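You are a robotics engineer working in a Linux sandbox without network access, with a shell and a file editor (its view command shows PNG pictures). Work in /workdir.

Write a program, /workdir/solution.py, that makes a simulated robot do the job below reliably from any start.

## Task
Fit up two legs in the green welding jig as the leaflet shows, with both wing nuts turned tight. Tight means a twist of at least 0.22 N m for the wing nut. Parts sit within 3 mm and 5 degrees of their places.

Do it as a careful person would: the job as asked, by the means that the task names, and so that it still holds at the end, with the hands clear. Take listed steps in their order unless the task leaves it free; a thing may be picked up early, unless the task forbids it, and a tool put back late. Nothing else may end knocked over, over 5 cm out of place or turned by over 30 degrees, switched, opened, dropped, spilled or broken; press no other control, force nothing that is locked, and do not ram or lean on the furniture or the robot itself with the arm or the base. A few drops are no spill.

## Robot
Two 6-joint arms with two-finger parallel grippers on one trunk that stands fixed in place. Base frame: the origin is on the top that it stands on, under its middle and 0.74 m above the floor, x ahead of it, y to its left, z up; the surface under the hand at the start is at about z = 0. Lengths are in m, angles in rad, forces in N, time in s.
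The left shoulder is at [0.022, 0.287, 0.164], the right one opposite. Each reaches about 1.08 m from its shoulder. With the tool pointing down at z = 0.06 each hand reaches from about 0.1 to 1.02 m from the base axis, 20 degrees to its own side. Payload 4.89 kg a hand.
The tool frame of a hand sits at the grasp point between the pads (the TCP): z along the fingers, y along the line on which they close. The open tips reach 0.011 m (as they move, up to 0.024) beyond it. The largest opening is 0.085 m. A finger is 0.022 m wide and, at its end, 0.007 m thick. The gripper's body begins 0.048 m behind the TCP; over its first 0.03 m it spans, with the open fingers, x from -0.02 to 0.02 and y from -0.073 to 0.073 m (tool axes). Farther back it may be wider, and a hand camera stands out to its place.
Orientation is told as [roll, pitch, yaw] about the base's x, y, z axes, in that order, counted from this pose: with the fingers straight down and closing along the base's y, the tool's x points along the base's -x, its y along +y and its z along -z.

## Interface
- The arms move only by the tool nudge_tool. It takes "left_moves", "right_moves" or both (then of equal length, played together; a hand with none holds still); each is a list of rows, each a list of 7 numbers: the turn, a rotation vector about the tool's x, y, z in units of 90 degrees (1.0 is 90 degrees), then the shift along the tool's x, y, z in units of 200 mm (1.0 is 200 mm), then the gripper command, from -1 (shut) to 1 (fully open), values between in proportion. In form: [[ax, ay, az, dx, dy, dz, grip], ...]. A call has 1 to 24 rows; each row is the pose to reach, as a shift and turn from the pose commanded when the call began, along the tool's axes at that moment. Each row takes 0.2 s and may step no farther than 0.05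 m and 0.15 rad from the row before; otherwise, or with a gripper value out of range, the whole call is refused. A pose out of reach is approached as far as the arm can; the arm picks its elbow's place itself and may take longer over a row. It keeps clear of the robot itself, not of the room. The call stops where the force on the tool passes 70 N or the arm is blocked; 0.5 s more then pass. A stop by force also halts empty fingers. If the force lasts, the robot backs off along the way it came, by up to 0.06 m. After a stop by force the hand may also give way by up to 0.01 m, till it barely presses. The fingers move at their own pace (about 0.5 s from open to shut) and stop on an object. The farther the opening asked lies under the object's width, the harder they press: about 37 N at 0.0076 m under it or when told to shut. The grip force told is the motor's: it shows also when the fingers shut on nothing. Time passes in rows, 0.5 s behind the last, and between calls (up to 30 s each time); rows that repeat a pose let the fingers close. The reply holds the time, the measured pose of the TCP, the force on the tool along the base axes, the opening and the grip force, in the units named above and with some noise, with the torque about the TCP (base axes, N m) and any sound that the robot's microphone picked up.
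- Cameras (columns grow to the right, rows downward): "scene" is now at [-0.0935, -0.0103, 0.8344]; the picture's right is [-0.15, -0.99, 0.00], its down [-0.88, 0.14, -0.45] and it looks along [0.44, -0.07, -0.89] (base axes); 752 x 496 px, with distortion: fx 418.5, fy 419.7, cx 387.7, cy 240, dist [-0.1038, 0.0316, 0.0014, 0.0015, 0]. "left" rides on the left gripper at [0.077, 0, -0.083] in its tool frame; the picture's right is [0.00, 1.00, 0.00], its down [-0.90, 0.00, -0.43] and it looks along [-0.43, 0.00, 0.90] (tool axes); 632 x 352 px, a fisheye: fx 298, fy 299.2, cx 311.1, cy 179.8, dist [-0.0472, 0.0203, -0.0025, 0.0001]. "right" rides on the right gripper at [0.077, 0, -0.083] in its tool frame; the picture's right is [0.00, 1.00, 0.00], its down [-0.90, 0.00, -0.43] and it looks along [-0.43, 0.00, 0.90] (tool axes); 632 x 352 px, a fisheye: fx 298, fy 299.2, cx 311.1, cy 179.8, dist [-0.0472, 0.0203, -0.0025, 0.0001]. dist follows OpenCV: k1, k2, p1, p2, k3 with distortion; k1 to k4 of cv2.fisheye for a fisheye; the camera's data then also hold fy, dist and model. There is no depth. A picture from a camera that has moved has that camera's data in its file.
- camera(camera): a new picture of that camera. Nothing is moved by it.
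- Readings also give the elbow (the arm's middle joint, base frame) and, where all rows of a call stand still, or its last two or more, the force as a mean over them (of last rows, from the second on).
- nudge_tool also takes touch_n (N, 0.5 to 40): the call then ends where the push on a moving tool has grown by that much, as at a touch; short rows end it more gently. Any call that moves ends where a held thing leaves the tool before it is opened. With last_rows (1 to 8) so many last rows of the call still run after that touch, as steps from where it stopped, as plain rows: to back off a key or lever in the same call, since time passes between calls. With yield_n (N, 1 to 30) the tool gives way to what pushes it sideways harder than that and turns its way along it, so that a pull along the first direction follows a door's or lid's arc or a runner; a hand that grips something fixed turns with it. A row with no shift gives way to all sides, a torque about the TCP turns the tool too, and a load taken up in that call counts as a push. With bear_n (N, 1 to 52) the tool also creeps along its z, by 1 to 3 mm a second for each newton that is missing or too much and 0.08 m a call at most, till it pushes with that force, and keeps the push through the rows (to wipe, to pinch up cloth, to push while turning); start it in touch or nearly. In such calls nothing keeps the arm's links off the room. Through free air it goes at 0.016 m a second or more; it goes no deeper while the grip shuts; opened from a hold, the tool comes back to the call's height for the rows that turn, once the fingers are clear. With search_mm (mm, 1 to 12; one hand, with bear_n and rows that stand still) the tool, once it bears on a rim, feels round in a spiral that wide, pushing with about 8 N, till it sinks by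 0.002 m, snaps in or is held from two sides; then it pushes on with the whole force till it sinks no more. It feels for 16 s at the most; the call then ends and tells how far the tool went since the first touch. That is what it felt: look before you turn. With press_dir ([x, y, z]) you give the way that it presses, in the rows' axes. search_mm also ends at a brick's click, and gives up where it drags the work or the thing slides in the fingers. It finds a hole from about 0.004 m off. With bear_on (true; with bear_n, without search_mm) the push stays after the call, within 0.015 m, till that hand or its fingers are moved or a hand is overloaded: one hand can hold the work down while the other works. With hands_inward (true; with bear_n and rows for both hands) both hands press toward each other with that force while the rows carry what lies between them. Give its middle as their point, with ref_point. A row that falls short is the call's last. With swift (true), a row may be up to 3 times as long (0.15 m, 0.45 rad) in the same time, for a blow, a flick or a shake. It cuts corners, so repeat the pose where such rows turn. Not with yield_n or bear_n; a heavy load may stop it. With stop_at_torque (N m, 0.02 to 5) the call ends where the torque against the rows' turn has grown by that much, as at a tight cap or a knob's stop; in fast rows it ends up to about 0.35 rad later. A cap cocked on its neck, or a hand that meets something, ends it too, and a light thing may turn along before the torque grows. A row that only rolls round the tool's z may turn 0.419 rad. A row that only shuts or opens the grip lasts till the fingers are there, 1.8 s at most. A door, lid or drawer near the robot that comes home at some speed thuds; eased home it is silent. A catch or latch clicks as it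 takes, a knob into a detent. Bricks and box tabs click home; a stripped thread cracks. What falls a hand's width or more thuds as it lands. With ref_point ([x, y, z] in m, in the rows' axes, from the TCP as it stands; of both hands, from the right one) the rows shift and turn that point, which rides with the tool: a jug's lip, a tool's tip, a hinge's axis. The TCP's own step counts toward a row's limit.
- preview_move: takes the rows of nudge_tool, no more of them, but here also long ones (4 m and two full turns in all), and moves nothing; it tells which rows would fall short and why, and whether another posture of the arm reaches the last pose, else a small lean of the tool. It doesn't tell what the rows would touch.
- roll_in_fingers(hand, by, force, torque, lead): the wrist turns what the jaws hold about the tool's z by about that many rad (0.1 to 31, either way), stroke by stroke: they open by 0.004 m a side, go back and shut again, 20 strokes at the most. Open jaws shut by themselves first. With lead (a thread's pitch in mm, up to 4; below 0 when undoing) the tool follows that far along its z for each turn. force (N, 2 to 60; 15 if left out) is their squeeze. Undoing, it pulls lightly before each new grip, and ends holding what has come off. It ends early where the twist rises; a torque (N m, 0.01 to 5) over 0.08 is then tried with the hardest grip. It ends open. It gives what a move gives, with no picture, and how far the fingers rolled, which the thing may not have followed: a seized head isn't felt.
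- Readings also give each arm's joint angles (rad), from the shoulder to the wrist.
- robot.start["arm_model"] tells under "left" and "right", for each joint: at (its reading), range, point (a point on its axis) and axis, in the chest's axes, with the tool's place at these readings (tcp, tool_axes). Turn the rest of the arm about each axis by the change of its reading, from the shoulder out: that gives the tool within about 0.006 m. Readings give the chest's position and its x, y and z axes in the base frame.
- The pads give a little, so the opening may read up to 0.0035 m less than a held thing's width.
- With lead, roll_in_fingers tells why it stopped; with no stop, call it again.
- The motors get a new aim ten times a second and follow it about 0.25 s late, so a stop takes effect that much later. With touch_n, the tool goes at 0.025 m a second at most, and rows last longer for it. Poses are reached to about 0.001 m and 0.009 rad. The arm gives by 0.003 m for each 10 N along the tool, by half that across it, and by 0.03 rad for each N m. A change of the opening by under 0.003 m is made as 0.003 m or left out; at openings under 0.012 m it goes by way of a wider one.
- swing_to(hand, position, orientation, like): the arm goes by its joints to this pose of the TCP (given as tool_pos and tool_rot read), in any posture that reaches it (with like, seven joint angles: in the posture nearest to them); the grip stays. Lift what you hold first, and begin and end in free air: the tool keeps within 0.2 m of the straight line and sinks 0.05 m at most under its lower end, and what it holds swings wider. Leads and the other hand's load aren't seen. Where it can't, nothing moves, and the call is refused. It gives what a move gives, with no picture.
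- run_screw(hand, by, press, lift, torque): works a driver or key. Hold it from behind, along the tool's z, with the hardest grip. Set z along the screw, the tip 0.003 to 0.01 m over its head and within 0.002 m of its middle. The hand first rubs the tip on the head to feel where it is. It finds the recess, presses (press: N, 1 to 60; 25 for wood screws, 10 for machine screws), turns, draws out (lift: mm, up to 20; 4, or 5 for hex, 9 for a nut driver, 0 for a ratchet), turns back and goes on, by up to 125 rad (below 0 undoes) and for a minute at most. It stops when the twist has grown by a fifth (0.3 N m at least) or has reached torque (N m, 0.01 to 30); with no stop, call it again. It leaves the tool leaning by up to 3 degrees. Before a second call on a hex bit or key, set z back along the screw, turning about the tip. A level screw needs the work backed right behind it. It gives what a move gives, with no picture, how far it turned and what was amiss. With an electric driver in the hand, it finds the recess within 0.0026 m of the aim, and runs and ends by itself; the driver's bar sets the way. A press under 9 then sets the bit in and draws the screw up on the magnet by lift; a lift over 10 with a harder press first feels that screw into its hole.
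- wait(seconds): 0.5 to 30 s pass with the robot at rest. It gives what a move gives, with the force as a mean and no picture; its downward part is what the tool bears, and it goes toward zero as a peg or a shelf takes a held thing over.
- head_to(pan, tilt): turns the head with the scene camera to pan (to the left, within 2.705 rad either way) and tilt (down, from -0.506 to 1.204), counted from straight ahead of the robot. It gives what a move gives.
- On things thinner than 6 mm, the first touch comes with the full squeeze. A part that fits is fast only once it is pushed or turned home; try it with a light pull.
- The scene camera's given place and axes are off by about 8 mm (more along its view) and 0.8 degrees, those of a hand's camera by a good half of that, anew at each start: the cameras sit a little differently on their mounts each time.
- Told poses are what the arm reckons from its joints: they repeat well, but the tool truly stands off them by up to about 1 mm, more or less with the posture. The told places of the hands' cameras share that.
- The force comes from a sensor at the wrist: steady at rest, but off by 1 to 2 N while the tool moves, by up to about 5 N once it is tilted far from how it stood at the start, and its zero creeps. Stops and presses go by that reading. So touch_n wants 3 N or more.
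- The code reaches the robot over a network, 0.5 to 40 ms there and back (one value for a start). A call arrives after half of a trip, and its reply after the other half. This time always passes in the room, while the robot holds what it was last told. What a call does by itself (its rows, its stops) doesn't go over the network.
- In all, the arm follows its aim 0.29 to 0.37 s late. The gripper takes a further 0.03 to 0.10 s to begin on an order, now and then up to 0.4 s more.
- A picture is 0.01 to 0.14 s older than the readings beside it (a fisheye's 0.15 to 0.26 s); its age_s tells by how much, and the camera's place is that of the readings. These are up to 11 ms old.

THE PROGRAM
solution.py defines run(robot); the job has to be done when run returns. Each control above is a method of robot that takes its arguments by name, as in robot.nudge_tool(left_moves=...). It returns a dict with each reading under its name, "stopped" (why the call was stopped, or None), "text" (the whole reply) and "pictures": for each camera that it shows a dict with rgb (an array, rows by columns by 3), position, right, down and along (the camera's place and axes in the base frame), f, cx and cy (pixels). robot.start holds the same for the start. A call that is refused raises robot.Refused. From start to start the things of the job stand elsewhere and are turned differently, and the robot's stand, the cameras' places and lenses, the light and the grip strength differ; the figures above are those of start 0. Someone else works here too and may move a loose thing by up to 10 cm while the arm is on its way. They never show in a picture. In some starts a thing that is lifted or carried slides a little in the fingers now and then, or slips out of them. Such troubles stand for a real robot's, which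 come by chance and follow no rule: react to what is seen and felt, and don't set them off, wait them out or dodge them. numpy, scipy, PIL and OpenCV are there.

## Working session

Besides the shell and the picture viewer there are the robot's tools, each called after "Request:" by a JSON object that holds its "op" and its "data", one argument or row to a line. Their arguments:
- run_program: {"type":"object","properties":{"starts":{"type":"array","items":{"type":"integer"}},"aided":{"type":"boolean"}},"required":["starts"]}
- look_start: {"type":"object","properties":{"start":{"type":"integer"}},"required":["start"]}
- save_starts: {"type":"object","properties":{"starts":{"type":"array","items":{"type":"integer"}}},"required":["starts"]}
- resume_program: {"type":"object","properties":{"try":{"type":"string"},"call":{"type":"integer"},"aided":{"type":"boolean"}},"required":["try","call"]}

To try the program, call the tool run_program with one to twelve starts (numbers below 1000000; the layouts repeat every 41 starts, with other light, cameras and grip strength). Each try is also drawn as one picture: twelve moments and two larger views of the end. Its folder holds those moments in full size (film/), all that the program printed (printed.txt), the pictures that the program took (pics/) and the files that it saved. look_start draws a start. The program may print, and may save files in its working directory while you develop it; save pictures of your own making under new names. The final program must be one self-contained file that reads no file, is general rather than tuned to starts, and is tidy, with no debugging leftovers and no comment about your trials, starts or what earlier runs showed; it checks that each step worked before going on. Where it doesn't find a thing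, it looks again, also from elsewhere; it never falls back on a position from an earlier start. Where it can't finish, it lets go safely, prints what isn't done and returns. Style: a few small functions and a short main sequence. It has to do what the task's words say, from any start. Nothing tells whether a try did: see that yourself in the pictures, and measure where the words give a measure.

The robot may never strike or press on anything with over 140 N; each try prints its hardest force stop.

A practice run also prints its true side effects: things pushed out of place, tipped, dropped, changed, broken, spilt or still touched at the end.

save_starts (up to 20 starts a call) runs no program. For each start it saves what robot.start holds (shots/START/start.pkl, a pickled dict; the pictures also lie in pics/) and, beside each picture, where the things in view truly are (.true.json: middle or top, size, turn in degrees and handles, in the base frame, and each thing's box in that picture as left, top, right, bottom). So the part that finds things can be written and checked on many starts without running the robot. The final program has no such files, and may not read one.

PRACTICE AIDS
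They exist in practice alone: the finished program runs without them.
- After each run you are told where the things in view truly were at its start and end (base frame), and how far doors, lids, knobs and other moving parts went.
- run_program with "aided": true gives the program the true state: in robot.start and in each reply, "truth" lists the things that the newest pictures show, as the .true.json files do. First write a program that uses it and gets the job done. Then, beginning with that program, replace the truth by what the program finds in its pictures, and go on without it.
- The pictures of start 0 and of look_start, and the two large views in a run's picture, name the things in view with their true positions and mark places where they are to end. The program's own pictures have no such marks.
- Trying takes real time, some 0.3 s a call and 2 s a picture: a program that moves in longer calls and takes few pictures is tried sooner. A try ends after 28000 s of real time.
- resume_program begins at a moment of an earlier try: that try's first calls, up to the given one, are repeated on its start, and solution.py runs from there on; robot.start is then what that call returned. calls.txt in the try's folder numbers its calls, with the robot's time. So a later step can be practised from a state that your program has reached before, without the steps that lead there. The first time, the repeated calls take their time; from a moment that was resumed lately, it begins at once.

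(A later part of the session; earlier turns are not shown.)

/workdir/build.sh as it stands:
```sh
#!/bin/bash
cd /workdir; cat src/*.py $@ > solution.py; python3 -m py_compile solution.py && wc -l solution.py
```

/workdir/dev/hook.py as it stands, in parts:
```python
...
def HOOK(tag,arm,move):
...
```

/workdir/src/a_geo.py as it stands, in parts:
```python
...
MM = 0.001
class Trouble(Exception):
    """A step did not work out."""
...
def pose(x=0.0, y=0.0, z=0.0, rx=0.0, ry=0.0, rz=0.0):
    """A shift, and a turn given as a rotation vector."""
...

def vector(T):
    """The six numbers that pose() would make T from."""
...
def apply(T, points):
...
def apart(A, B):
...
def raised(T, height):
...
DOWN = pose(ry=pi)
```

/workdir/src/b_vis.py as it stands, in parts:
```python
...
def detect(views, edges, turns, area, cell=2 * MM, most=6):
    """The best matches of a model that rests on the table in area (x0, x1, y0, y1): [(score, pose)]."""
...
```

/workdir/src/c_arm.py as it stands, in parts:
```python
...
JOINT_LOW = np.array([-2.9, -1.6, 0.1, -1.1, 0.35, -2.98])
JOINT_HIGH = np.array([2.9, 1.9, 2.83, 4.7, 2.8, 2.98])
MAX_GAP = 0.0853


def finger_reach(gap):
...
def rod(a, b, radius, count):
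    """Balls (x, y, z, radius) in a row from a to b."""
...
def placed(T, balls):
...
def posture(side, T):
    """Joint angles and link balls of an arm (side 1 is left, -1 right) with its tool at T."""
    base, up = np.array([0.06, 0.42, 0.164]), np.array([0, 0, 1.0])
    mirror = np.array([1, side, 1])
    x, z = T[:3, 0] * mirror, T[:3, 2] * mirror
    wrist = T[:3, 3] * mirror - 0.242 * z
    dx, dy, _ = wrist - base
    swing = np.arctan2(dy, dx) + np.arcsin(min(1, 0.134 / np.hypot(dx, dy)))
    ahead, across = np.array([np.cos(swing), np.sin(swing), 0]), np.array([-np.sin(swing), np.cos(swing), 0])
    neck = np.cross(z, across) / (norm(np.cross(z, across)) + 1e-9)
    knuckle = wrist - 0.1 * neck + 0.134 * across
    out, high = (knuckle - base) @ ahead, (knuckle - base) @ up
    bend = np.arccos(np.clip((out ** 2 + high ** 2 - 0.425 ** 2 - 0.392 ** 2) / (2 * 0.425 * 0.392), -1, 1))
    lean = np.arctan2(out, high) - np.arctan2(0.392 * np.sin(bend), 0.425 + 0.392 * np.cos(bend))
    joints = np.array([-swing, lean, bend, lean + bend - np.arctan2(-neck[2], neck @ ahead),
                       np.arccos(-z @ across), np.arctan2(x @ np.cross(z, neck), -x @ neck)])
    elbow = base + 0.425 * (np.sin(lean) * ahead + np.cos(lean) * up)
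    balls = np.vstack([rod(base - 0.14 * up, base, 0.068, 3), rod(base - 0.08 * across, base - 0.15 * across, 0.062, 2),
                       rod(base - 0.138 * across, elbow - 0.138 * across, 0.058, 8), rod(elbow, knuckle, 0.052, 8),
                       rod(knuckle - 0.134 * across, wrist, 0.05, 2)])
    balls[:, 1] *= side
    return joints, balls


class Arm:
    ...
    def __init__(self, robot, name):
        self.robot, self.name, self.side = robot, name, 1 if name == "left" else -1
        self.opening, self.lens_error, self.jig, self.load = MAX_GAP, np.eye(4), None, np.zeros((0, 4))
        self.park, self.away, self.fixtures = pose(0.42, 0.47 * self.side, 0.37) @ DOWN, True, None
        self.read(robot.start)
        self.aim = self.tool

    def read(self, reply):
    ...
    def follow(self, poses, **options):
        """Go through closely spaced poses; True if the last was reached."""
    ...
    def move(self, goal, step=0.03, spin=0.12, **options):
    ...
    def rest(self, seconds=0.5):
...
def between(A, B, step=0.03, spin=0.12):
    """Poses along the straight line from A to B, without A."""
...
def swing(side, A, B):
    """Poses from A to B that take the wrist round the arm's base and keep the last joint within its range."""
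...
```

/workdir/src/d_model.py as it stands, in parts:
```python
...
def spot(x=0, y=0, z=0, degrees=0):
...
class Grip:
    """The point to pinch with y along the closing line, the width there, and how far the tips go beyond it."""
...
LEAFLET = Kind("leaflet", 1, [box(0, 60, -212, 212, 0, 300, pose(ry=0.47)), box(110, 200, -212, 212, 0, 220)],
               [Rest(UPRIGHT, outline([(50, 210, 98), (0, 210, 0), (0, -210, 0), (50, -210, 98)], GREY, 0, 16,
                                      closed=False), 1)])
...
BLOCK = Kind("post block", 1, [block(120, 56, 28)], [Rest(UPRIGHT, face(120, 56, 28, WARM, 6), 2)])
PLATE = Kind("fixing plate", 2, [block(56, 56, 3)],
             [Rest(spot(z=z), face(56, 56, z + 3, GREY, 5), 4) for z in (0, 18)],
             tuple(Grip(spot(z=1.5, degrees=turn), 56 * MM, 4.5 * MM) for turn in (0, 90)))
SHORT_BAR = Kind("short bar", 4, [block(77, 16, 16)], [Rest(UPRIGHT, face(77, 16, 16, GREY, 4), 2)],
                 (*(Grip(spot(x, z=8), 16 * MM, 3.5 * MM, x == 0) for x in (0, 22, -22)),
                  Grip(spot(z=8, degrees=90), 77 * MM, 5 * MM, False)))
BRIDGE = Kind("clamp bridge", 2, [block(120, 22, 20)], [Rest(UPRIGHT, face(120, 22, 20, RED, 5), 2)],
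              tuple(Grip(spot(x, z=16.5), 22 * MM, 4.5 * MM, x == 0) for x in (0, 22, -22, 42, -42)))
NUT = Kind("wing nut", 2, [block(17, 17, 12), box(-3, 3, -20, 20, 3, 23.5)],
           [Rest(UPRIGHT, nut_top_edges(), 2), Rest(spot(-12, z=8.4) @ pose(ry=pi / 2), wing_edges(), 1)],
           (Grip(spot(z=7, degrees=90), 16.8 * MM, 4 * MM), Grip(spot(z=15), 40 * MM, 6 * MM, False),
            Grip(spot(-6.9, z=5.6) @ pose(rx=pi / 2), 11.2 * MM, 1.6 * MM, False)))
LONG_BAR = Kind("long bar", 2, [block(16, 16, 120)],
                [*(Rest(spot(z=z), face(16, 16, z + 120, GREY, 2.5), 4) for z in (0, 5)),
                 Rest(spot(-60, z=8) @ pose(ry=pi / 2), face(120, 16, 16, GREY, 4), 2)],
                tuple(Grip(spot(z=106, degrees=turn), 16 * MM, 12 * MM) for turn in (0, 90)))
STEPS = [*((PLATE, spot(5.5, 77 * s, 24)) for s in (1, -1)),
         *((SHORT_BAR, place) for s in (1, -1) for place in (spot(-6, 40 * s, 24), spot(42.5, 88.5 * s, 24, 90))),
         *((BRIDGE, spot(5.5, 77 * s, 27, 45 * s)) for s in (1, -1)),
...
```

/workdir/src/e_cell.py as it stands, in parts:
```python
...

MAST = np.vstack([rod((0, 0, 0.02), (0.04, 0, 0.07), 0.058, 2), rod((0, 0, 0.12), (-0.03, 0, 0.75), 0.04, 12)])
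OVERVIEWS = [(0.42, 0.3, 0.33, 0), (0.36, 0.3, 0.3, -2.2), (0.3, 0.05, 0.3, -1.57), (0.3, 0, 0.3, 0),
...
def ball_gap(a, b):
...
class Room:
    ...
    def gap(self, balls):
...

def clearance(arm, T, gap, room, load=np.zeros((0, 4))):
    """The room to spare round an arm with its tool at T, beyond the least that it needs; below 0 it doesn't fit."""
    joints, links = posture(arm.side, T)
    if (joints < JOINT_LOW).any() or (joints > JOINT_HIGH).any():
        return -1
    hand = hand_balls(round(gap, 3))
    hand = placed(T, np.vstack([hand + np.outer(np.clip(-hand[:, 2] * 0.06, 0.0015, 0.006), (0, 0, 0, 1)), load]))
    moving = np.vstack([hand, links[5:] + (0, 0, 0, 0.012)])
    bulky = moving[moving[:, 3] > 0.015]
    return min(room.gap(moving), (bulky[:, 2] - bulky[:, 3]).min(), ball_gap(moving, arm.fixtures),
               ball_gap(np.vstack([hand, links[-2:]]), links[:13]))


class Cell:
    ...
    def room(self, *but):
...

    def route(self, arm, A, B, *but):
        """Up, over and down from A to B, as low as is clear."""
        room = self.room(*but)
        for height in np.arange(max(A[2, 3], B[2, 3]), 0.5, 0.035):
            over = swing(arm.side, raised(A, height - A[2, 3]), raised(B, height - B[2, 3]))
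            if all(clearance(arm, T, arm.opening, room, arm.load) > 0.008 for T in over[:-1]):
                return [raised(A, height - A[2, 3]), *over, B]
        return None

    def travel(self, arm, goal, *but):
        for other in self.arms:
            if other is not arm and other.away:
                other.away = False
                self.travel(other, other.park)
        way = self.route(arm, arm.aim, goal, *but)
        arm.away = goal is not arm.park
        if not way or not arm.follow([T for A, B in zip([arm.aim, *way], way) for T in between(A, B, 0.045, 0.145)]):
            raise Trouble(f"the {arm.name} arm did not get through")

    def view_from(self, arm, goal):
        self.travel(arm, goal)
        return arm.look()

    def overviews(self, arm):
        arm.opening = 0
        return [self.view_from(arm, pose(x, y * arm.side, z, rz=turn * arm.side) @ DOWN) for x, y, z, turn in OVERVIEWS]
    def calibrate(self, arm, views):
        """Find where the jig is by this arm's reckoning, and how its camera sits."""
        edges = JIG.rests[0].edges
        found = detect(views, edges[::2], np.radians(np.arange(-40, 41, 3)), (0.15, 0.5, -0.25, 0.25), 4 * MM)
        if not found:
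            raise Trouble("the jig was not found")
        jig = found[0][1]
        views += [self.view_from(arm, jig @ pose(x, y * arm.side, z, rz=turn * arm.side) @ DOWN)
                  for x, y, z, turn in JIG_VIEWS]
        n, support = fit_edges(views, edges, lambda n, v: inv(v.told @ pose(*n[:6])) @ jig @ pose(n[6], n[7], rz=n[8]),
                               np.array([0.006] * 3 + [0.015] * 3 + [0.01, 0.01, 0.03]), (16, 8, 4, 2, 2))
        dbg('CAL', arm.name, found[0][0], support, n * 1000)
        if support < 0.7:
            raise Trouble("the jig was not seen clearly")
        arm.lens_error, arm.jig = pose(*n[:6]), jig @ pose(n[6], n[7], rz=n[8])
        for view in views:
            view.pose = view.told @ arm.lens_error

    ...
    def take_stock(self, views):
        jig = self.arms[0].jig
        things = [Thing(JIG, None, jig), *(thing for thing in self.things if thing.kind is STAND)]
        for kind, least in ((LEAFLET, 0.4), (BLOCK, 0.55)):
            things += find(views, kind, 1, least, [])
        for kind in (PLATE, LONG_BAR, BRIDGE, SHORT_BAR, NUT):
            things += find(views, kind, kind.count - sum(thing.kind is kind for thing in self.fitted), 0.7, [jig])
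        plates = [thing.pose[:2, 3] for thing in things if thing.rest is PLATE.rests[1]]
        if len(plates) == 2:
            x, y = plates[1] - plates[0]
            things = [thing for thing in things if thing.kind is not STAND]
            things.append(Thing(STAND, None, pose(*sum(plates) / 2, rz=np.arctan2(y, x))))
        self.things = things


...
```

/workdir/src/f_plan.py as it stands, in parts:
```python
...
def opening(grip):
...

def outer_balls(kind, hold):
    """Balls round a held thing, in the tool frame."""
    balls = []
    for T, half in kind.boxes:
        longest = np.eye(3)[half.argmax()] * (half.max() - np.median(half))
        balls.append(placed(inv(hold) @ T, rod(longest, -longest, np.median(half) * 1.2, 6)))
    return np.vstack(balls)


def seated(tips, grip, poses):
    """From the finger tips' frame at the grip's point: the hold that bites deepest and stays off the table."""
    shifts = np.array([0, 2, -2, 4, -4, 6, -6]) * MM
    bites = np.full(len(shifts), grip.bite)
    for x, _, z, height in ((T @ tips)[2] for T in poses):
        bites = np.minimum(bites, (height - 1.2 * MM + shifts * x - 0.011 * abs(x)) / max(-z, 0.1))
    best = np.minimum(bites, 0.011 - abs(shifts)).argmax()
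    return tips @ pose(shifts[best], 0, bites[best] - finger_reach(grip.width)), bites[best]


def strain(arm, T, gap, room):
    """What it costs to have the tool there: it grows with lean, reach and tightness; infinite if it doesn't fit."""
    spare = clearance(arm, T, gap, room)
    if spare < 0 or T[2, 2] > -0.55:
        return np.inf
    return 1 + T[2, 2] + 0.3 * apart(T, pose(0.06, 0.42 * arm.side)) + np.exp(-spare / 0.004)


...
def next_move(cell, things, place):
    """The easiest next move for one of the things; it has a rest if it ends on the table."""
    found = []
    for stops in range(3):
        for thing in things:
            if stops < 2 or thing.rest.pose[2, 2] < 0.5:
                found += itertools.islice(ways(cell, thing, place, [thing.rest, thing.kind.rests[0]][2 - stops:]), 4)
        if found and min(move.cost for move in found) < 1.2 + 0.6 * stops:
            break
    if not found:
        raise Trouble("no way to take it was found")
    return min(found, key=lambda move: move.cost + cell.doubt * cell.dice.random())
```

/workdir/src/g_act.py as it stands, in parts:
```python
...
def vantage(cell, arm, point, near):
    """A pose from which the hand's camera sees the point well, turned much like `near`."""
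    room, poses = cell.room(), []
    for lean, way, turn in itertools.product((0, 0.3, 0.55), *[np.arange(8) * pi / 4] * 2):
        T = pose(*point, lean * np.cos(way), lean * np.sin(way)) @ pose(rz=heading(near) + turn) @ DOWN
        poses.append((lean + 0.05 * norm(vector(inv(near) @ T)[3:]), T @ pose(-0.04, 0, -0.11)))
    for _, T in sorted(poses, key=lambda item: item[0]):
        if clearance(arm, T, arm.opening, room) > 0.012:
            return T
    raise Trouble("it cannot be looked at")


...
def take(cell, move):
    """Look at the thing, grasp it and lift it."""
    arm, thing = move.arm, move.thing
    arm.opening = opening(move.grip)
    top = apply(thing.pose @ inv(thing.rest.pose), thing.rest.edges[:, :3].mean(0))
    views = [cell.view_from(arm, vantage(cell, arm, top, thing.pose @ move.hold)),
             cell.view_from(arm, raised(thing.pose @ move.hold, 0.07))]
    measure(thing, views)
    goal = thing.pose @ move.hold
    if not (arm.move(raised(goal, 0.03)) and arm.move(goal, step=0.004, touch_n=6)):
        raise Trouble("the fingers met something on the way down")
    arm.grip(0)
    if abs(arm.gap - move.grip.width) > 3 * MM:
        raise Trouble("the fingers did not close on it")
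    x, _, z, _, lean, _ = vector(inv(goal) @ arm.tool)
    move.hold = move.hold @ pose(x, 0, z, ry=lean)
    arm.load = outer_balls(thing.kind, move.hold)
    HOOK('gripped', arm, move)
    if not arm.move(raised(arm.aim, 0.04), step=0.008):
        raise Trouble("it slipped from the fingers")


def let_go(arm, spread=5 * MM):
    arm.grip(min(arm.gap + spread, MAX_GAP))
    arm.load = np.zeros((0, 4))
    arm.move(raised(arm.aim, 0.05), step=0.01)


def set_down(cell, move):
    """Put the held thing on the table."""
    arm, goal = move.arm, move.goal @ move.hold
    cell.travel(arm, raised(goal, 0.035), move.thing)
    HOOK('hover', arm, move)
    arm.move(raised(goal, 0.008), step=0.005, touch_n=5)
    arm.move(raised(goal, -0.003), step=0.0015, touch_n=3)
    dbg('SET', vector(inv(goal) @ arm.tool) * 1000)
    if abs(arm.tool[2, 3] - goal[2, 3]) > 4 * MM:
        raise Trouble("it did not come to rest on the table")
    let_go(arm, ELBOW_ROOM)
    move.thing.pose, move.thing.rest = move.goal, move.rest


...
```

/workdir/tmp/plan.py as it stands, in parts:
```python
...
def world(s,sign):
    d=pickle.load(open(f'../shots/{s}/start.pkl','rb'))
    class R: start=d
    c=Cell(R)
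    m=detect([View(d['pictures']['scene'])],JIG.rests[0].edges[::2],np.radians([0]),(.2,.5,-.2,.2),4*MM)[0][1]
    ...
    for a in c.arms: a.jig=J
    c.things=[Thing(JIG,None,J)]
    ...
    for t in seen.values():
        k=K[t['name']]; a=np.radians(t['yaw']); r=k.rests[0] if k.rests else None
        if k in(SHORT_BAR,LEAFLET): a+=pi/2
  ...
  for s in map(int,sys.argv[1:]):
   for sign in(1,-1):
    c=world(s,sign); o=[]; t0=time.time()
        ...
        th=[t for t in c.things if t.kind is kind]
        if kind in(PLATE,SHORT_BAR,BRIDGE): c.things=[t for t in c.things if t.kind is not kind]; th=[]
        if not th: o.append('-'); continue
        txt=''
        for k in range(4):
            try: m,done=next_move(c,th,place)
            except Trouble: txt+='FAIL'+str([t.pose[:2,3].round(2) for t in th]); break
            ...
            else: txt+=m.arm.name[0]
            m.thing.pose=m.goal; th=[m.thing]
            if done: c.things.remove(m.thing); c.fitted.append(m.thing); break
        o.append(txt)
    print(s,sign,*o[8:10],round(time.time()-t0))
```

```bash
cd /workdir && python3 - <<'E'
s=open('src/c_arm.py').read()
s=s.replace("JOINT_HIGH = np.array([2.9, 1.9, 2.83,","JOINT_HIGH = np.array([2.9, 1.9, 2.75,")
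s=s.replace('''    balls = np.vstack([rod(base - 0.14 * up, base, 0.068, 3), rod(base - 0.08 * across, base - 0.15 * across, 0.062, 2),
''','''    balls = np.vstack([rod(base - 0.14 * up, base + 0.06 * up, 0.092, 4),
                       rod(base - 0.07 * across, base - 0.145 * across, 0.083, 3),
''')
s=s.replace("self.park, self.away, self.fixtures = pose(0.42, 0.47 * self.side, 0.37) @ DOWN, True, None","self.park, self.away = pose(0.42, 0.47 * self.side, 0.37) @ DOWN, True\n        self.fixtures, self.blocked = None, []")
open('src/c_arm.py','w').write(s)
s=open('src/e_cell.py').read()
s=s.replace("rod((0, 0, 0.12), (-0.03, 0, 0.75), 0.04, 12)","rod((0, 0, 0.1), (-0.15, 0, 0.75), 0.035, 14)")
s=s.replace("links[5:] + (0, 0, 0, 0.012)","links[7:] + (0, 0, 0, 0.012)")
s=s.replace('''    return min(room.gap(moving), (bulky[:, 2] - bulky[:, 3]).min(), ball_gap(moving, arm.fixtures),
               ball_gap(np.vstack([hand, links[-2:]]), links[:13]))
''','''    from_robot = min(ball_gap(moving, arm.fixtures), ball_gap(np.vstack([hand, links[-2:]]), links[:15]))
    return min(room.gap(moving), (bulky[:, 2] - bulky[:, 3]).min(), 0.4 * from_robot)
''')
s=s.replace('''        found = detect(views, edges[::2], np.radians(np.arange(-40, 41, 3)), (0.15, 0.5, -0.25, 0.25), 4 * MM)
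        if not found:
            raise Trouble("the jig was not found")
        jig = found[0][1]
''','''        found = [match for view in views
                 for match in detect([view], edges[::2], np.arange(-0.7, 0.71, 0.05), (0.15, 0.5, -0.3, 0.3), 4 * MM)]
        if not found:
            raise Trouble("the jig was not found")
        jig = max(found, key=lambda match: match[0])[1]
''').replace("found[0][0], support","max(m[0] for m in found), support")
s=s.replace("((LEAFLET, 0.4), (BLOCK, 0.55))","((LEAFLET, 0.3), (BLOCK, 0.5))")
open('src/e_cell.py','w').write(s)
s=open('src/f_plan.py').read()
s=s.replace('''    return 1 + T[2, 2] + 0.3 * apart(T, pose(0.06, 0.42 * arm.side)) + np.exp(-spare / 0.004)
''','''    failed = sum(apart(T, other) < 0.02 and norm(vector(inv(T) @ other)[3:]) < 0.1 for other in arm.blocked)
    return 1 + T[2, 2] + 0.3 * apart(T, pose(0.06, 0.42 * arm.side)) + 1.5 * np.exp(-spare / 0.004) + failed
''')
open('src/f_plan.py','w').write(s)
s=open('src/g_act.py').read()
s=s.replace('''        raise Trouble("the fingers met something''','''        arm.blocked.append(goal)
        raise Trouble("the fingers met something''')
open('src/g_act.py','w').write(s)
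s=open('src/d_model.py').read()
s=s.replace("spot(-6, 40 * s, 24), spot(42.5, 88.5 * s, 24, 90)","spot(-6.7, 40 * s, 24), spot(42.5, 89.2 * s, 24, 90)")
open('src/d_model.py','w').write(s)
s=open('tmp/plan.py').read()
s=s.replace("\n        if kind in(PLATE,SHORT_BAR,BRIDGE): c.things=[t for t in c.things if t.kind is not kind]; th=[]","")
s=s.replace("m,done=next_move(c,th,place)","m=next_move(c,th,place); done=not m.rest").replace("m.thing.pose=m.goal;","m.thing.pose=m.goal; m.thing.rest=m.rest;").replace("*o[8:10]","*o").replace("for sign in(1,-1)","for sign in(1,)")
s=s.replace("r=k.rests[0] if k.rests else None","r=k.rests[k in(PLATE,NUT,LONG_BAR)] if k.rests else None")
open('tmp/plan.py','w').write(s)
E
./build.sh dev/base.py dev/hook.py; cd tmp; (python3 plan.py $(seq 0 20) > p1.txt &  python3 plan.py $(seq 21 40) > p2.txt; wait); cat p1.txt p2.txt | sed 's/ c/,/g'
```

```text
920 solution.py
0 1 l l l l <lg1 15,0.9>l <lg0 30,0.9>l r <rg0 30,0.8>r <rg1 0,1.7><rg1 55,1.2>r FAIL[array([ 0.39, -0.23])] r r 10
1 1 l l l <lg3 0,0.9>l <lg0 35,1.0>l - r <rg0 15,0.6>r <rg1 55,1.4>r <rg2 15,1.7><rg1 35,1.2>r r r 9
2 1 l l <lg0 15,0.6>l <lg0 15,0.6>l <lg0 15,0.7>l <lg1 30,0.9>l r <rg4 15,2.1>r <rg1 55,1.3>r <rg1 15,1.6><rg1 55,1.2>r r r 27
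3 1 l r l l l <lg3 30,1.2>l r <rg3 45,1.4>r <lg1 35,1.5>l <rg1 0,1.7><rg1 55,1.3>r r r 8
4 1 l l l l <lg1 15,0.8>l <lg0 30,0.9>l r r <rg1 55,1.2>r - r r 6
5 1 l r l <lg0 0,1.1> <rg0 15,0.7>r <lg1 15,0.8>l r <rg3 55,1.7>r <rg1 15,1.8><rg1 35,1.2>r <rg2 30,2.2><rg1 35,1.2>r r r 16
6 1 l l l l <lg0 30,0.9>l <lg1 30,1.0>l l r <rg1 0,1.6><rg1 55,1.3>r <lg1 0,1.8><lg1 55,1.2>l r r 17
7 1 l l <lg0 15,0.6>l <lg1 15,0.8>l <lg1 30,0.9>l <lg1 55,2.0>l r r <rg1 15,1.8><rg1 55,1.2>r <rg2 35,2.7><rg1 35,1.2>r r r 20
8 1 l l l l r <lg0 15,0.7>l l <rg0 30,0.8>r <rg1 55,1.3>r <rg1 0,1.5><rg1 55,1.2>r r r 13
9 1 l r l l r l r l <rg2 15,1.7><rg1 55,1.2>r - r r 5
10 1 l l l l l <lg3 30,1.2>l <rg0 15,0.6>r <rg1 35,1.0>r <rg1 55,1.3>r <rg1 15,1.8><rg1 55,1.2>r r r 12
11 1 l l <lg0 15,0.6>l <lg0 15,0.6>l <lg0 15,0.6>l <lg1 55,1.8>l r r <rg2 0,1.7><rg1 55,1.2>r <rg1 0,1.8><rg1 55,1.4>r r r 30
12 1 l l l <lg0 15,0.8>l <lg1 30,1.0>l <lg3 30,1.3>l l l <rg1 45,1.6>r <rg2 0,2.8><rg1 35,1.3>r l r 11
13 1 l l l l <lg3 15,0.9>l <lg3 30,1.1>l l l <rg1 35,1.3>r <rg2 30,2.1><rg1 55,1.2>r r r 7
14 1 l r l l <lg0 15,0.7>l <lg1 30,1.1>l r r <rg1 55,1.2>r <rg1 55,1.3>r r r 6
15 1 l l l l l <lg0 15,0.6>l l <rg0 30,0.8>r <rg1 35,1.4>r <lg1 35,1.8>l r r 8
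16 1 l l l <lg0 15,0.5>l <lg1 15,1.0>l <lg2 35,1.2>l r <rg0 30,1.0>r <rg1 55,1.2>r <rg1 35,2.5><rg1 55,1.2>r r r 14
17 1 l l l l <lg1 15,0.8>l <lg1 45,1.3>l r r <rg1 55,1.2>r <rg1 35,2.0><rg1 55,1.2>r r r 9
18 1 l l l l <lg0 15,0.6>l <lg3 15,1.0>l r r <rg1 15,1.7><rg1 55,1.2>r <rg2 35,2.3><rg1 55,1.2>r r r 16
19 1 l l l <lg0 15,0.6>l <lg0 15,0.6>l <lg1 15,0.7>l l l <rg1 35,1.3>r <rg1 35,1.3>r r r 13
20 1 l l l l <lg0 15,0.7>l <lg0 30,0.8>l l <rg2 55,1.7>r <rg1 0,1.8><rg1 35,1.4>r <rg2 15,2.0><rg1 35,1.2>r r r 18
21 1 l l l l l <lg1 35,1.1>l <rg1 15,1.1>r - <rg1 55,1.5>r <rg1 0,1.6><rg1 55,1.2>r r r 11
22 1 l r l l r <lg0 15,0.7>l r <rg0 15,0.6>r <rg1 55,1.3>r <rg1 0,1.7><rg1 55,1.2>r r r 9
23 1 l l l l l <lg1 35,1.2>l r r <rg1 45,1.7>r <rg1 0,1.6><rg1 55,1.2>r r r 9
24 1 l l l l <lg1 30,0.9>l <lg3 15,1.0>l r <rg0 35,0.9>r <rg1 0,1.6><rg1 55,1.2>r <rg2 30,1.9><rg1 55,1.2>r r r 18
25 1 l l l l l <lg1 15,0.9>l r <rg0 15,0.6>r <rg2 15,1.8><rg1 55,1.2>r <rg2 0,1.8><rg1 55,1.2>r r r 12
26 1 l l l l l <lg1 15,0.9>l r r <rg1 55,1.3>r <lg2 0,1.9><lg1 55,1.2>l r r 9
27 1 l r l l <lg0 15,0.7>l <lg1 15,1.5>l <rg0 15,0.7>r <lg2 30,2.1>l <rg1 0,1.5><rg1 55,1.2>r <rg1 15,1.6><rg1 55,1.2>r r r 21
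28 1 l l l l <lg1 30,1.0>l <lg3 30,1.2>l r <rg1 30,1.1>r <rg1 55,1.3>r <rg1 15,1.7><rg1 55,1.2>r r r 8
29 1 l l l l <lg0 15,0.6>l <lg1 30,1.0>l r r <rg1 45,1.7>r <rg2 35,2.1><rg1 55,1.2>r r r 8
30 1 l l l <lg3 15,0.9>l <lg0 15,0.6>l <lg3 30,1.2>l r r <rg1 55,1.3>r <rg1 45,1.7>r r r 12
31 1 l l <lg0 15,0.6>l <lg0 15,0.7>l <lg0 30,0.9>l <lg1 35,1.0>l r <rg0 15,0.7>r <rg1 0,1.7><rg1 55,1.2>r <rg1 15,1.8><rg1 55,1.3>r r r 34
32 1 l r l l r <lg1 15,0.9>l r r <rg1 55,1.3>r <rg1 30,1.9><rg1 55,1.2>r r r 6
33 1 l l l l <lg1 15,0.7>l <lg1 15,0.8>l r <rg4 35,1.3>r <rg1 55,1.4>r <rg1 0,1.6><rg1 55,1.2>r r r 12
34 1 l r l <lg0 15,0.6>l <lg0 15,0.9>l <lg3 15,1.0>l r l <rg1 35,1.3>r <rg1 0,1.6><rg1 55,1.2>r r <rg0 15,0.6>r 20
35 1 l l l l r <lg1 15,0.8>l l r <rg1 0,1.8><rg1 55,1.3>r <rg2 0,1.9><rg1 55,1.2>r r r 10
36 1 l l l l l <lg0 15,0.7>l r r <rg1 0,1.6><rg1 55,1.2>r <rg2 15,2.1><rg1 55,1.2>r r r 15
37 1 l l <lg0 15,0.6>l <lg0 15,0.6>l <lg3 30,1.1>l <lg3 15,1.2>l r <rg1 30,1.0>r <rg1 0,1.8><rg1 35,1.2>r FAIL[array([ 0.17, -0.35])] r r 20
38 1 l l l <lg0 15,0.6>l <lg3 15,0.9>l r l <rg2 45,1.4>r <rg1 0,1.6><rg1 55,1.3>r <rg1 0,1.7><rg1 55,1.2>r r r 23
39 1 l l l l <lg1 30,1.0>l <lg1 35,1.1>l <lg0 0,1.1> <rg1 30,1.0>r <rg1 35,1.3>r <rg1 0,1.6><rg1 55,1.2>r r r 9
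40 1 l l l l <rg0 0,1.0> <lg1 15,0.9>l r r <rg1 15,1.7><rg1 55,1.2>r <rg1 15,1.7><rg1 55,1.2>r r r 15
```

Request:
{"op": "run_program", "data": {
  "starts": [8],
  "aided": true
}}

```text
start 8: the program ran to its end; ended at 506 s after 277 calls; force stops 0; side effects: none; picture: runs/012_start8/film.png
truly, at the start (base frame, m): fixing plate middle [0.392, 0.359, 0.02], turned -73.0 degrees; short bar middle [0.288, 0.385, 0.008], turned -106.0 degrees; short bar middle [0.369, 0.205, 0.008], turned -80.0 degrees; long bar middle [0.493, -0.202, 0.065], turned -98.0 degrees; clamp bridge middle [0.171, -0.251, 0.01], turned -71.0 degrees; fixing plate middle [0.419, 0.273, 0.02], turned -73.0 degrees; short bar middle [0.235, 0.245, 0.008], turned -81.0 degrees; short bar middle [0.17, 0.145, 0.008], turned -119.0 degrees; long bar middle [0.485, -0.261, 0.065], turned -98.0 degrees; clamp bridge middle [0.47, -0.032, 0.01], turned -139.0 degrees; wing nut middle [0.367, -0.284, 0.009], turned 67.0 degrees; wing nut middle [0.491, -0.38, 0.009], turned 158.0 degrees; leaflet middle [0.657, 0.077, 0.133], turned -88.0 degrees; plate stand middle [0.406, 0.316, 0.012], turned -73.0 degrees; post block middle [0.489, -0.231, 0.014], turned -98.0 degrees
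truly, at the end (base frame, m): fixing plate middle [0.343, 0.077, 0.026], turned -90.0 degrees; short bar middle [0.288, 0.385, 0.008], turned -106.0 degrees; short bar middle [0.38, 0.089, 0.032], turned 0.0 degrees; long bar middle [0.493, -0.202, 0.065], turned -98.0 degrees; clamp bridge middle [0.171, -0.251, 0.01], turned -71.0 degrees; fixing plate middle [0.344, -0.077, 0.026], turned 0.0 degrees; short bar middle [0.235, 0.245, 0.008], turned -81.0 degrees; short bar middle [0.331, 0.04, 0.032], turned -90.0 degrees; long bar middle [0.485, -0.261, 0.065], turned -98.0 degrees; clamp bridge middle [0.47, -0.032, 0.01], turned -139.0 degrees; wing nut middle [0.367, -0.284, 0.009], turned 67.0 degrees; wing nut middle [0.491, -0.38, 0.009], turned 158.0 degrees; plate stand middle [0.406, 0.316, 0.012], turned -73.0 degrees; post block middle [0.489, -0.231, 0.014], turned -98.0 degrees
short bar: the right arm did not get through
short bar: the right arm did not get through
short bar: the right arm did not get through
fitted 4 t 505.8 calls 277
```

```bash
cd /workdir && grep -v '^#\|^FOUND' runs/012_start8/dev.txt | cut -c1-170 | sed -n 13,30p; grep -n -B3 -m1 TROUBLE runs/012_start8/dev.txt | cut -c1-400; sed -n 1,200p runs/012_start8/dev.txt | grep -n 'short by' | cut -c1-300 | head
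```

```text
LOWER [-0.1239  0.0602 -0.1001 -2.0041 -5.0012 -2.7491] [-0.5  0.3  0. ]
TRUTH placed [0.7 0.3 0.5] 0.0 0 [0.024, 0.027]
MOVE short bar left 0 0.23 [0.1707 0.1448 0.    ] None [-0.  0. -1.]
MEASURE short bar 0.89 0.93 [-0.133  -0.0207  0.0036  4.2529] [0.7408 0.4654 0.     0.     0.     4.2529]
TRUTH gripped [ 0. -0. -0.] -119.0 90 [0.0, 0.016]
TRUTH hover [ 0.6  0.9 -0. ] -90.0 90 [0.067, 0.083]
LOWER [-0.4661  0.0749  0.     -1.9976 -2.0016  2.4392] [ 0.   0.1 -1. ]
TRUTH placed [-0.3  0.3  0. ] -90.0 90 [0.024, 0.04]
MOVE short bar left 0 0.29 [0.3697 0.2054 0.    ] None [ 0.  0. -1.]
MEASURE short bar 0.92 0.99 [-0.112  -0.2081  0.0164 -1.7082] [-0.112  -0.2081  0.      0.      0.     -1.7082]
TRUTH gripped [-0.7 -0.2  0. ] -80.0 90 [0.0, 0.016]
TRUTH hover [-0.2  0.4  0.3] 0.0 90 [0.066, 0.083]
LOWER [ 0.074   0.3278 -0.0002  2.0049  0.0016  1.6449] [-0.3  0.5  0.1]
TRUTH placed [-0.5  0.2  0. ] 0.0 90 [0.024, 0.04]
MOVE short bar right 0 0.85 [0.2886 0.3852 0.    ] None [-0.  0. -1.]
TROUBLE short bar the right arm did not get through
MOVE short bar right 0 0.85 [0.2887 0.3852 0.    ] None [-0.  0. -1.]
TROUBLE short bar the right arm did not get through
186-MOVE short bar right 0 0.85 [0.2886 0.3852 0.    ] None [-0.  0. -1.]
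187-#146 t244.4 nudge l 24  [0.4518, 0.341, 0.3707] [0.005, -0.002, 0.553] F [-0.4, -0.3, -0.2] T [0.04, -0.06, -0.01] gap 0.0211 0.1
188-#147 t247.3 nudge l 11  [0.4199, 0.4696, 0.37] [0.0, 0.003, 0.002] F [0.0, -0.4, -0.3] T [0.06, 0.0, -0.01] gap 0.0211 0.1
189:TROUBLE short bar the right arm did not get through
```

```bash
cd /workdir && python3 - <<'E'
s=open('src/e_cell.py').read()
s=s.replace("def clearance(arm, T, gap, room, load=np.zeros((0, 4))):","def clearance(arm, T, gap, room, load=EMPTY, margin=0.0):")
s=s.replace("return min(room.gap(moving), (bulky[:, 2] - bulky[:, 3]).min(), 0.4 * from_robot)","return min(room.gap(moving) - margin, (bulky[:, 2] - bulky[:, 3]).min(), 0.4 * from_robot)")
a=s.index('    def route'); b=s.index('    def view_from')
s=s[:a]+'''    def route(self, arm, A, B, *but):
        """Up, over and down from A to B, no higher than is needed; None if there is no clear way."""
        room, (low, high) = self.room(*but), sorted((A[2, 3], B[2, 3]))
        heights = np.r_[np.arange(high, 0.45, 0.03), np.arange(high - 0.04, low - 0.04, -0.04)]
        for height, slanted in itertools.product(heights, (False, True)):
            up, down = (T @ pose(z=max(height - T[2, 3], 0) / T[2, 2]) if slanted else raised(T, max(height - T[2, 3], 0))
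                        for T in (A, B))
            if all(clearance(arm, T, arm.opening, room, arm.load, margin) > 0 for margin, poses in
                   ((0, between(A, up)[:-1] + between(down, B)[:-1]), (0.018, [up, down])) for T in poses):
                over = swing(arm.side, up, down)
                if all(clearance(arm, T, arm.opening, room, arm.load, 0.018) > 0 for T in over):
                    return [up, *over, B]
        return None

    def travel(self, arm, goal, *but):
        for other in self.arms:
            if other is not arm and other.away:
                self.travel(other, other.park)
        way = self.route(arm, arm.aim, goal, *but)
        arm.away = True
        if not way or not arm.follow([T for A, B in zip([arm.aim, *way], way) for T in between(A, B, 0.045, 0.145)]):
            raise Trouble(f"the {arm.name} arm did not get through")
        arm.away = goal is not arm.park

'''+s[b:]
s=s.replace('''            if other is not arm and other.away:
''','''            if other is not arm and other.away and goal is not arm.park:
''')
open('src/e_cell.py','w').write(s)
s=open('src/c_arm.py').read()
s=s.replace("MAX_GAP = 0.0853\n","MAX_GAP = 0.0853\nEMPTY = np.zeros((0, 4))\n").replace("None, np.zeros((0, 4))","None, EMPTY")
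open('src/c_arm.py','w').write(s)
s=open('src/f_plan.py').read()
a=s.index('def outer_balls'); b=s.index('def seated')
s=s[:a]+'''def hover(T):
    return raised(T, 0.03) @ pose(z=-0.04)


def outer_balls(kind, hold):
    """Small balls all over a held thing, in the tool frame."""
    return np.vstack([placed(inv(hold) @ T, np.array(list(itertools.product(
        *(np.linspace(-h, h, int(h / 0.012) + 2) for h in half), [2 * MM])))) for T, half in kind.boxes])


'''+s[b:]
s=s.replace('''    if spare < 0 or T[2, 2] > -0.55:
''','''    if spare < 0 or T[2, 2] > -0.55 or clearance(arm, hover(T), gap, room) < 0:
''')
s=s.replace('''    return 1 + T[2, 2] + 0.3 * apart(T, pose(0.06, 0.42 * arm.side)) + 1.5''','''    return 1 + T[2, 2] + 0.7 * apart(T, pose(0.06, 0.42 * arm.side)) ** 3 + 1.5''')
s=s.replace('''    if not found:
        raise Trouble("no way to take it was found")
    return min(found, key=lambda move: move.cost + cell.doubt * cell.dice.random())
''','''    for move in sorted(found, key=lambda move: move.cost + cell.doubt * cell.dice.random()):
        if cell.route(move.arm, move.arm.park, hover(move.thing.pose @ move.hold)):
            return move
    raise Trouble("no way to take it was found")
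''')
s=s.replace("< 1.2 + 0.6 * stops","< 1.0 + 0.6 * stops")
open('src/f_plan.py','w').write(s)
s=open('src/g_act.py').read()
s=s.replace("if clearance(arm, T, arm.opening, room) > 0.012:","if clearance(arm, T, arm.opening, room) > 0.008 and cell.route(arm, arm.aim, T) and cell.route(arm, T, near):")
s=s.replace('''    views = [cell.view_from(arm, vantage(cell, arm, top, thing.pose @ move.hold)),
             cell.view_from(arm, raised(thing.pose @ move.hold, 0.07))]
''','''    above = hover(thing.pose @ move.hold)
    views = [cell.view_from(arm, vantage(cell, arm, top, above)), cell.view_from(arm, above)]
''')
s=s.replace("arm.move(raised(arm.aim, 0.04), step=0.008):","(arm.move(raised(goal, 0.03), step=0.008) and arm.move(hover(goal))):")
s=s.replace("    arm.load = np.zeros((0, 4))\n    arm.move(raised(arm.aim, 0.05), step=0.01)","    arm.load = EMPTY\n    arm.follow(between(arm.aim, raised(arm.aim, 0.03), 0.01) + between(raised(arm.aim, 0.03), hover(arm.aim)))")
s=s.replace('''    cell.travel(arm, raised(goal, 0.035), move.thing)
    HOOK('hover', arm, move)
''','''    cell.travel(arm, hover(goal), move.thing)
    HOOK('hover', arm, move)
    arm.move(raised(goal, 0.03))
''')
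open('src/g_act.py','w').write(s)
s=open('src/d_model.py').read()
s=s.replace('''1.6 * MM, False)))''','''1.6 * MM, False),
            *(Grip(spot(y=-3.2 * s, z=11.8) @ pose(rx=-0.7 * s), 35.5 * MM, 6 * MM, False) for s in (1, -1))))''')
open('src/d_model.py','w').write(s)
s=open('tmp/plan.py').read()
s=s.replace("            m.thing.pose=m.goal;","""            a=m.arm; a.opening=opening(m.grip); a.aim=a.park; up=hover(m.thing.pose@m.hold)
            try: vantage(c,a,apply(m.thing.pose @ inv(m.thing.rest.pose), m.thing.rest.edges[:, :3].mean(0)),up)
            except Trouble: txt+='NOVANT'
            a.load=outer_balls(kind,m.hold); a.opening=0
            end=hover(m.goal@m.hold) if m.rest else raised(m.goal@m.hold,.067-m.goal[2,3])
            if not c.route(a,up,end,m.thing): txt+='NOROUTE'
            a.load=EMPTY
            m.thing.pose=m.goal;""")
open('tmp/plan.py','w').write(s)
E
./build.sh dev/base.py dev/hook.py; cd tmp; python3 - <<'E'
from plan import *
for g in NUT.grips[3:]:
    P=np.array([(0,s*r,h) for r,h in [(8.4,0),(16, 6), (20, 15), (18.6, 21.5), (15.5, 23.3)] for s in(1,-1)])*MM
    q=apply(inv(g.frame),P)*1000; print(q[q[:,1].argmin()],q[q[:,1].argmax()])
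E
(python3 plan.py $(seq 0 20) > p1.txt &  python3 plan.py $(seq 21 40) > p2.txt; wait); cat p1.txt p2.txt | sed 's/ c/,/g' | grep 'NO\|FAIL\|,[23]\.'
```

```text
930 solution.py
[  0.     -18.0275  -2.502 ] [ 0.     18.4214  7.9329]
[  0.     -18.4214   7.9329] [ 0.     18.0275 -2.502 ]
Still running in the background as job /tmp/bash_jobs.1000/6100b701b2ff (pid 2690).
```

```bash
cd /workdir/tmp; cat p1.txt p2.txt | sed 's/ c/,/g' | cut -c1-200; ps aux | grep plan.py | head -3
```

```text
0 1 l l l l <lg1 15,0.6>l <lg0 30,0.7>l r <rg0 30,0.6>r <rg1 0,1.3><rg1 55,0.9>r FAIL[array([ 0.39, -0.23])] r r 21
1 1 l l l <lg3 0,0.6>l <lg0 35,0.7>l - r <rg0 15,0.3>r <rg1 55,1.2>r <rg2 15,1.3><rg1 35,0.9>r r r 18
2 1 l l <lg0 15,0.3>l <lg0 15,0.3>l <lg0 15,0.4>l <lg1 30,0.7>l r <rg4 15,1.8>NOROUTEr <rg1 55,1.1>r <rg1 15,1.2><rg1 55,0.9>r r r 47
3 1 l r l l l <lg3 30,1.0>l l <rg3 45,1.1>r <lg1 35,1.3>l <rg1 0,1.2><rg1 35,0.9>r r r 20
4 1 l l l l <lg1 15,0.5>l <lg1 15,0.7>l r r <rg1 55,1.0>r - r r 12
5 1 l l l l <rg0 15,0.4>r <lg1 15,0.6>l r <rg3 55,1.5>r <rg1 15,1.4><rg1 35,0.9>r <rg4 30,1.7><rg1 35,0.9>r r r 36
6 1 l l l l <lg0 30,0.7>l <lg1 30,0.8>l l r <rg1 0,1.2><rg1 55,1.0>r <lg1 0,1.4><lg1 55,0.9>l r r 45
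7 1 l l <lg0 15,0.3>l <lg1 15,0.5>l <lg1 30,0.6>l <lg1 55,1.8>l r r <rg1 15,1.4><rg1 55,1.0>r <rg2 35,2.3><rg1 35,0.9>r r r 40
8 1 l l l l r <lg0 15,0.4>l l <rg0 30,0.5>r <rg1 55,1.0>r <rg1 0,1.1><rg1 55,0.9>r r r 25
9 1 l r l l r r r l <rg2 15,1.3><rg1 55,0.9>r - r r 13
10 1 l l l l l <lg3 30,1.1>l <rg0 15,0.4>r <rg1 35,0.7>r <rg1 55,1.0>r <rg1 15,1.3><rg1 55,0.9>r r r 21
11 1 l l <lg0 15,0.3>l <lg0 15,0.3>l <lg0 15,0.4>l <lg1 55,1.5>l l r <rg2 0,1.3><rg1 55,1.0>r <rg1 0,1.3><rg1 35,1.0>r r r 56
12 1 l l l <lg0 15,0.5>l <lg1 30,0.7>l <lg3 30,1.0>l l r <rg1 45,1.4>r <rg3 15,2.2><rg1 55,1.0>r l r 19
13 1 l l l l <lg3 15,0.7>l <lg3 30,0.9>l l l <rg1 35,1.1>r <rg3 30,1.7><rg1 55,0.9>r r r 16
14 1 l r l l <lg0 15,0.4>l <lg1 30,0.9>l r r <rg1 55,1.0>r <rg1 55,1.0>r r r 12
15 1 l l l l r <lg0 15,0.4>l l <rg0 30,0.5>r <rg1 35,1.2>r <rg1 0,1.1><rg1 55,0.9>r r r 29
16 1 l l l <lg0 15,0.3>l <lg1 15,0.7>NOROUTEl <lg2 35,1.0>l r <rg0 30,0.8>r <rg1 55,1.0>r <rg4 35,1.9>FAIL[array([ 0.37, -0.55])] r r 28
17 1 l l l l <lg1 15,0.6>l <lg1 45,1.1>l r r <rg1 55,1.0>r <rg1 35,1.6><rg1 55,0.9>r r r 16
18 1 l l l l <lg0 15,0.4>l <lg3 15,0.8>l r r <rg1 15,1.2><rg1 55,0.9>r <rg2 35,1.9><rg1 55,0.9>r r r 34
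19 1 l l l <lg0 15,0.3>l <lg0 15,0.4>l <lg1 15,0.5>l l FAIL[array([ 0.29, -0.44])] <rg1 35,1.1>r <rg1 35,1.1>r r r 26
20 1 l l l l <lg0 15,0.4>l <lg0 30,0.6>l l <rg2 55,1.4>r <rg1 0,1.4><rg1 55,1.1>r <rg2 15,1.5><rg1 35,0.9>r r r 41
21 1 l l l l l <lg1 35,0.9>l <rg1 15,0.8>r - <rg1 55,1.3>r <rg1 0,1.2><rg1 55,0.9>r r r 22
22 1 l l l l r <lg0 15,0.5>l r <rg0 15,0.3>r <rg1 55,1.0>r <rg1 0,1.2><rg1 55,0.9>r r r 18
23 1 l l l l l <lg1 35,1.0>l r r <rg1 45,1.5>r <rg1 0,1.1><rg1 55,0.9>r r r 17
24 1 l l l l <lg1 30,0.7>l <lg3 15,0.8>l r <rg0 35,0.7>r <rg1 0,1.1><rg1 55,0.9>r <rg2 30,1.5><rg1 55,0.9>r r r 39
25 1 l l l l l <lg1 15,0.7>l r <rg0 15,0.4>r <rg2 15,1.4><rg1 55,0.9>r <rg2 0,1.4><rg1 55,0.9>r r r 27
26 1 l l l l l <lg1 15,0.7>l r r <rg1 55,1.0>r <lg2 0,1.5><lg1 55,0.9>l r r 15
27 1 l r l l <lg0 15,0.5>l <lg1 15,1.3>NOROUTEl <rg0 15,0.4>r <rg2 45,1.2>r <rg1 0,1.1><rg1 55,0.9>r <rg1 15,1.2><rg1 55,0.9>r r r 42
28 1 l l l l <lg1 30,0.7>l <lg3 30,1.0>l r <rg1 30,0.8>r <rg1 55,1.0>r <rg1 15,1.3><rg1 55,0.9>r r r 20
29 1 l l l l <lg0 15,0.4>l <lg1 30,0.8>l r r <rg1 45,1.4>r <rg4 15,1.5><rg1 55,0.9>r r r 17
30 1 l l l <lg3 15,0.6>l <lg0 15,0.4>l <lg3 30,1.0>l r r <rg1 55,1.0>r <rg1 45,1.4>r r r 21
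31 1 l l <lg0 15,0.4>l <lg0 15,0.4>l <lg0 30,0.6>l <lg1 35,0.8>l r <rg0 15,0.4>r <rg1 0,1.4><rg1 55,1.0>r <rg1 15,1.4><rg1 55,1.0>r r r 62
32 1 l r l l r <lg1 15,0.7>l r r <rg1 55,1.0>r <rg1 30,1.5><rg1 55,0.9>r r r 15
33 1 l l l l <lg1 15,0.5>l <lg1 15,0.5>l r <rg4 35,1.0>r <rg1 55,1.2>r <rg1 0,1.2><rg1 55,0.9>r r r 28
34 1 l l l <lg0 15,0.3>l <lg0 15,0.6>l <lg3 15,0.8>l r <rg0 15,0.3>r <rg1 35,1.0>NOROUTEr <rg1 0,1.2><rg1 55,0.9>r r <rg0 15,0.3>r 44
35 1 l l l l r <lg1 15,0.6>l r r <rg1 0,1.4><rg1 55,1.1>r <rg2 0,1.5><rg1 55,0.9>r r r 28
36 1 l l l l l <lg0 15,0.4>l r r <rg1 0,1.2><rg1 55,0.9>r <rg2 15,1.6><rg1 55,0.9>r r r 35
37 1 l l <lg0 15,0.4>l <lg0 15,0.4>l <lg3 30,0.8>l <lg3 15,0.9>l r <rg1 30,0.7>r <rg1 0,1.4><rg1 35,0.9>NOROUTEr <rg4 35,2.3>FAIL[array([ 0.37, -0.53])] r r 43
38 1 l l l <lg0 15,0.3>l <lg3 15,0.7>l r l <rg2 45,1.1>r <rg1 0,1.2><rg1 55,1.0>r <rg1 0,1.3><rg1 55,0.9>r r r 52
39 1 l l l l <lg1 30,0.7>l <lg1 35,0.9>l lNOROUTE <rg1 30,0.8>r <rg1 35,1.1>r <rg1 0,1.2><rg1 55,0.9>r r r 22
40 1 l l l l <lg0 15,0.3>l <lg1 15,0.6>l r r <rg1 15,1.3><rg1 55,1.0>r <rg1 15,1.3><rg1 55,0.9>r r r 42
agent     2733  0.0  0.0   4320  2672 ?        S    22:37   0:00 grep plan.py
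```

```bash
cd /workdir && python3 - <<'E'
s=open('src/e_cell.py').read()
a=s.index('    def route'); b=s.index('    def travel')
s=s[:a]+'''    def route(self, arm, A, B, *but):
        """Up, over and down from A to B, no higher than is needed; None if there is no clear way."""
        def clear(poses, margin):
            return all(clearance(arm, T, arm.opening, room, arm.load, margin) > 0 for T in poses)

        def climb(T, height):
            ways = ((0, 0, 1), T[:3, 2] / T[2, 2], (0.6, 0, 1), (2, 0, 1))
            tops = (pose(*np.multiply(way, max(height - T[2, 3], 0))) @ T for way in ways)
            return next((top for top in tops if clear([top], 0.018) and clear(between(T, top), 0)), None)

        room, (low, high) = self.room(*but), sorted((A[2, 3], B[2, 3]))
        for height in np.r_[np.arange(high, 0.45, 0.03), np.arange(high - 0.04, low - 0.04, -0.04)]:
            up, down = climb(A, height), climb(B, height)
            if up is not None and down is not None and clear(over := swing(arm.side, up, down), 0.018):
                return [up, *over, B]
        return None

'''+s[b:]
open('src/e_cell.py','w').write(s)
E
./build.sh dev/base.py dev/hook.py; cd tmp; (python3 plan.py 2 16 19 34 > p1.txt &  python3 plan.py 27 37 39 > p2.txt; wait); cat p1.txt p2.txt | sed 's/ c/,/g'
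```

```text
933 solution.py
2 1 l l <lg0 15,0.3>l <lg0 15,0.3>l <lg0 15,0.4>l <lg1 30,0.7>l r <rg4 15,1.8>r <rg1 55,1.1>r <rg1 15,1.2><rg1 55,0.9>r r r 48
16 1 l l l <lg0 15,0.3>l <lg1 15,0.7>l <lg2 35,1.0>l r <rg0 30,0.8>r <rg1 55,1.0>r <rg4 35,1.9>FAIL[array([ 0.37, -0.55])] r r 27
19 1 l l l <lg0 15,0.3>l <lg0 15,0.4>l <lg1 15,0.5>l l FAIL[array([ 0.29, -0.44])] <rg1 35,1.1>r <rg1 35,1.1>r r r 25
34 1 l l l <lg0 15,0.3>l <lg0 15,0.6>l <lg3 15,0.8>l r <rg0 15,0.3>r <rg1 35,1.0>r <rg1 0,1.2><rg1 55,0.9>r r <rg0 15,0.3>r 43
27 1 l r l l <lg0 15,0.5>l <lg1 15,1.3>l <rg0 15,0.4>r <rg2 45,1.2>r <rg1 0,1.1><rg1 55,0.9>r <rg1 15,1.2><rg1 55,0.9>r r r 44
37 1 l l <lg0 15,0.4>l <lg0 15,0.4>l <lg3 30,0.8>l <lg3 15,0.9>l r <rg1 30,0.7>r <rg1 0,1.4><rg1 35,0.9>NOROUTEr <rg4 35,2.3>FAIL[array([ 0.37, -0.53])] r r 43
39 1 l l l l <lg1 30,0.7>l <lg1 35,0.9>l l <rg1 30,0.8>r <rg1 35,1.1>r <rg1 0,1.2><rg1 55,0.9>r r r 22
```

Request:
{"op": "run_program", "data": {
  "starts": [8],
  "aided": true
}}

```text
start 8: the program ran to its end; ended at 696 s after 346 calls; force stops 0; side effects: none; picture: runs/013_start8/film.png
truly, at the start (base frame, m): fixing plate middle [0.392, 0.359, 0.02], turned -73.0 degrees; short bar middle [0.288, 0.385, 0.008], turned -106.0 degrees; short bar middle [0.369, 0.205, 0.008], turned -80.0 degrees; long bar middle [0.493, -0.202, 0.065], turned -98.0 degrees; clamp bridge middle [0.171, -0.251, 0.01], turned -71.0 degrees; fixing plate middle [0.419, 0.273, 0.02], turned -73.0 degrees; short bar middle [0.235, 0.245, 0.008], turned -81.0 degrees; short bar middle [0.17, 0.145, 0.008], turned -119.0 degrees; long bar middle [0.485, -0.261, 0.065], turned -98.0 degrees; clamp bridge middle [0.47, -0.032, 0.01], turned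 -139.0 degrees; wing nut middle [0.367, -0.284, 0.009], turned 67.0 degrees; wing nut middle [0.491, -0.38, 0.009], turned 158.0 degrees; leaflet middle [0.657, 0.077, 0.133], turned -88.0 degrees; plate stand middle [0.406, 0.316, 0.012], turned -73.0 degrees; post block middle [0.489, -0.231, 0.014], turned -98.0 degrees
truly, at the end (base frame, m): fixing plate middle [0.343, 0.077, 0.026], turned -90.0 degrees; short bar middle [0.331, -0.041, 0.032], turned -91.0 degrees; short bar middle [0.38, 0.089, 0.032], turned 0.0 degrees; long bar middle [0.493, -0.202, 0.065], turned -98.0 degrees; clamp bridge middle [0.171, -0.251, 0.01], turned -71.0 degrees; fixing plate middle [0.343, -0.078, 0.026], turned -1.0 degrees; short bar middle [0.332, -0.043, 0.048], turned 90.0 degrees; short bar middle [0.33, 0.04, 0.032], turned -90.0 degrees; long bar middle [0.485, -0.261, 0.065], turned -98.0 degrees; clamp bridge middle [0.47, -0.032, 0.01], turned -139.0 degrees; wing nut middle [0.367, -0.284, 0.009], turned 67.0 degrees; wing nut middle [0.491, -0.38, 0.009], turned 158.0 degrees; plate stand middle [0.406, 0.316, 0.012], turned -73.0 degrees; post block middle [0.489, -0.231, 0.014], turned -98.0 degrees
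short bar: it did not go home
short bar: it did not go home
short bar: none was found
fitted 4 t 695.8 calls 346
```

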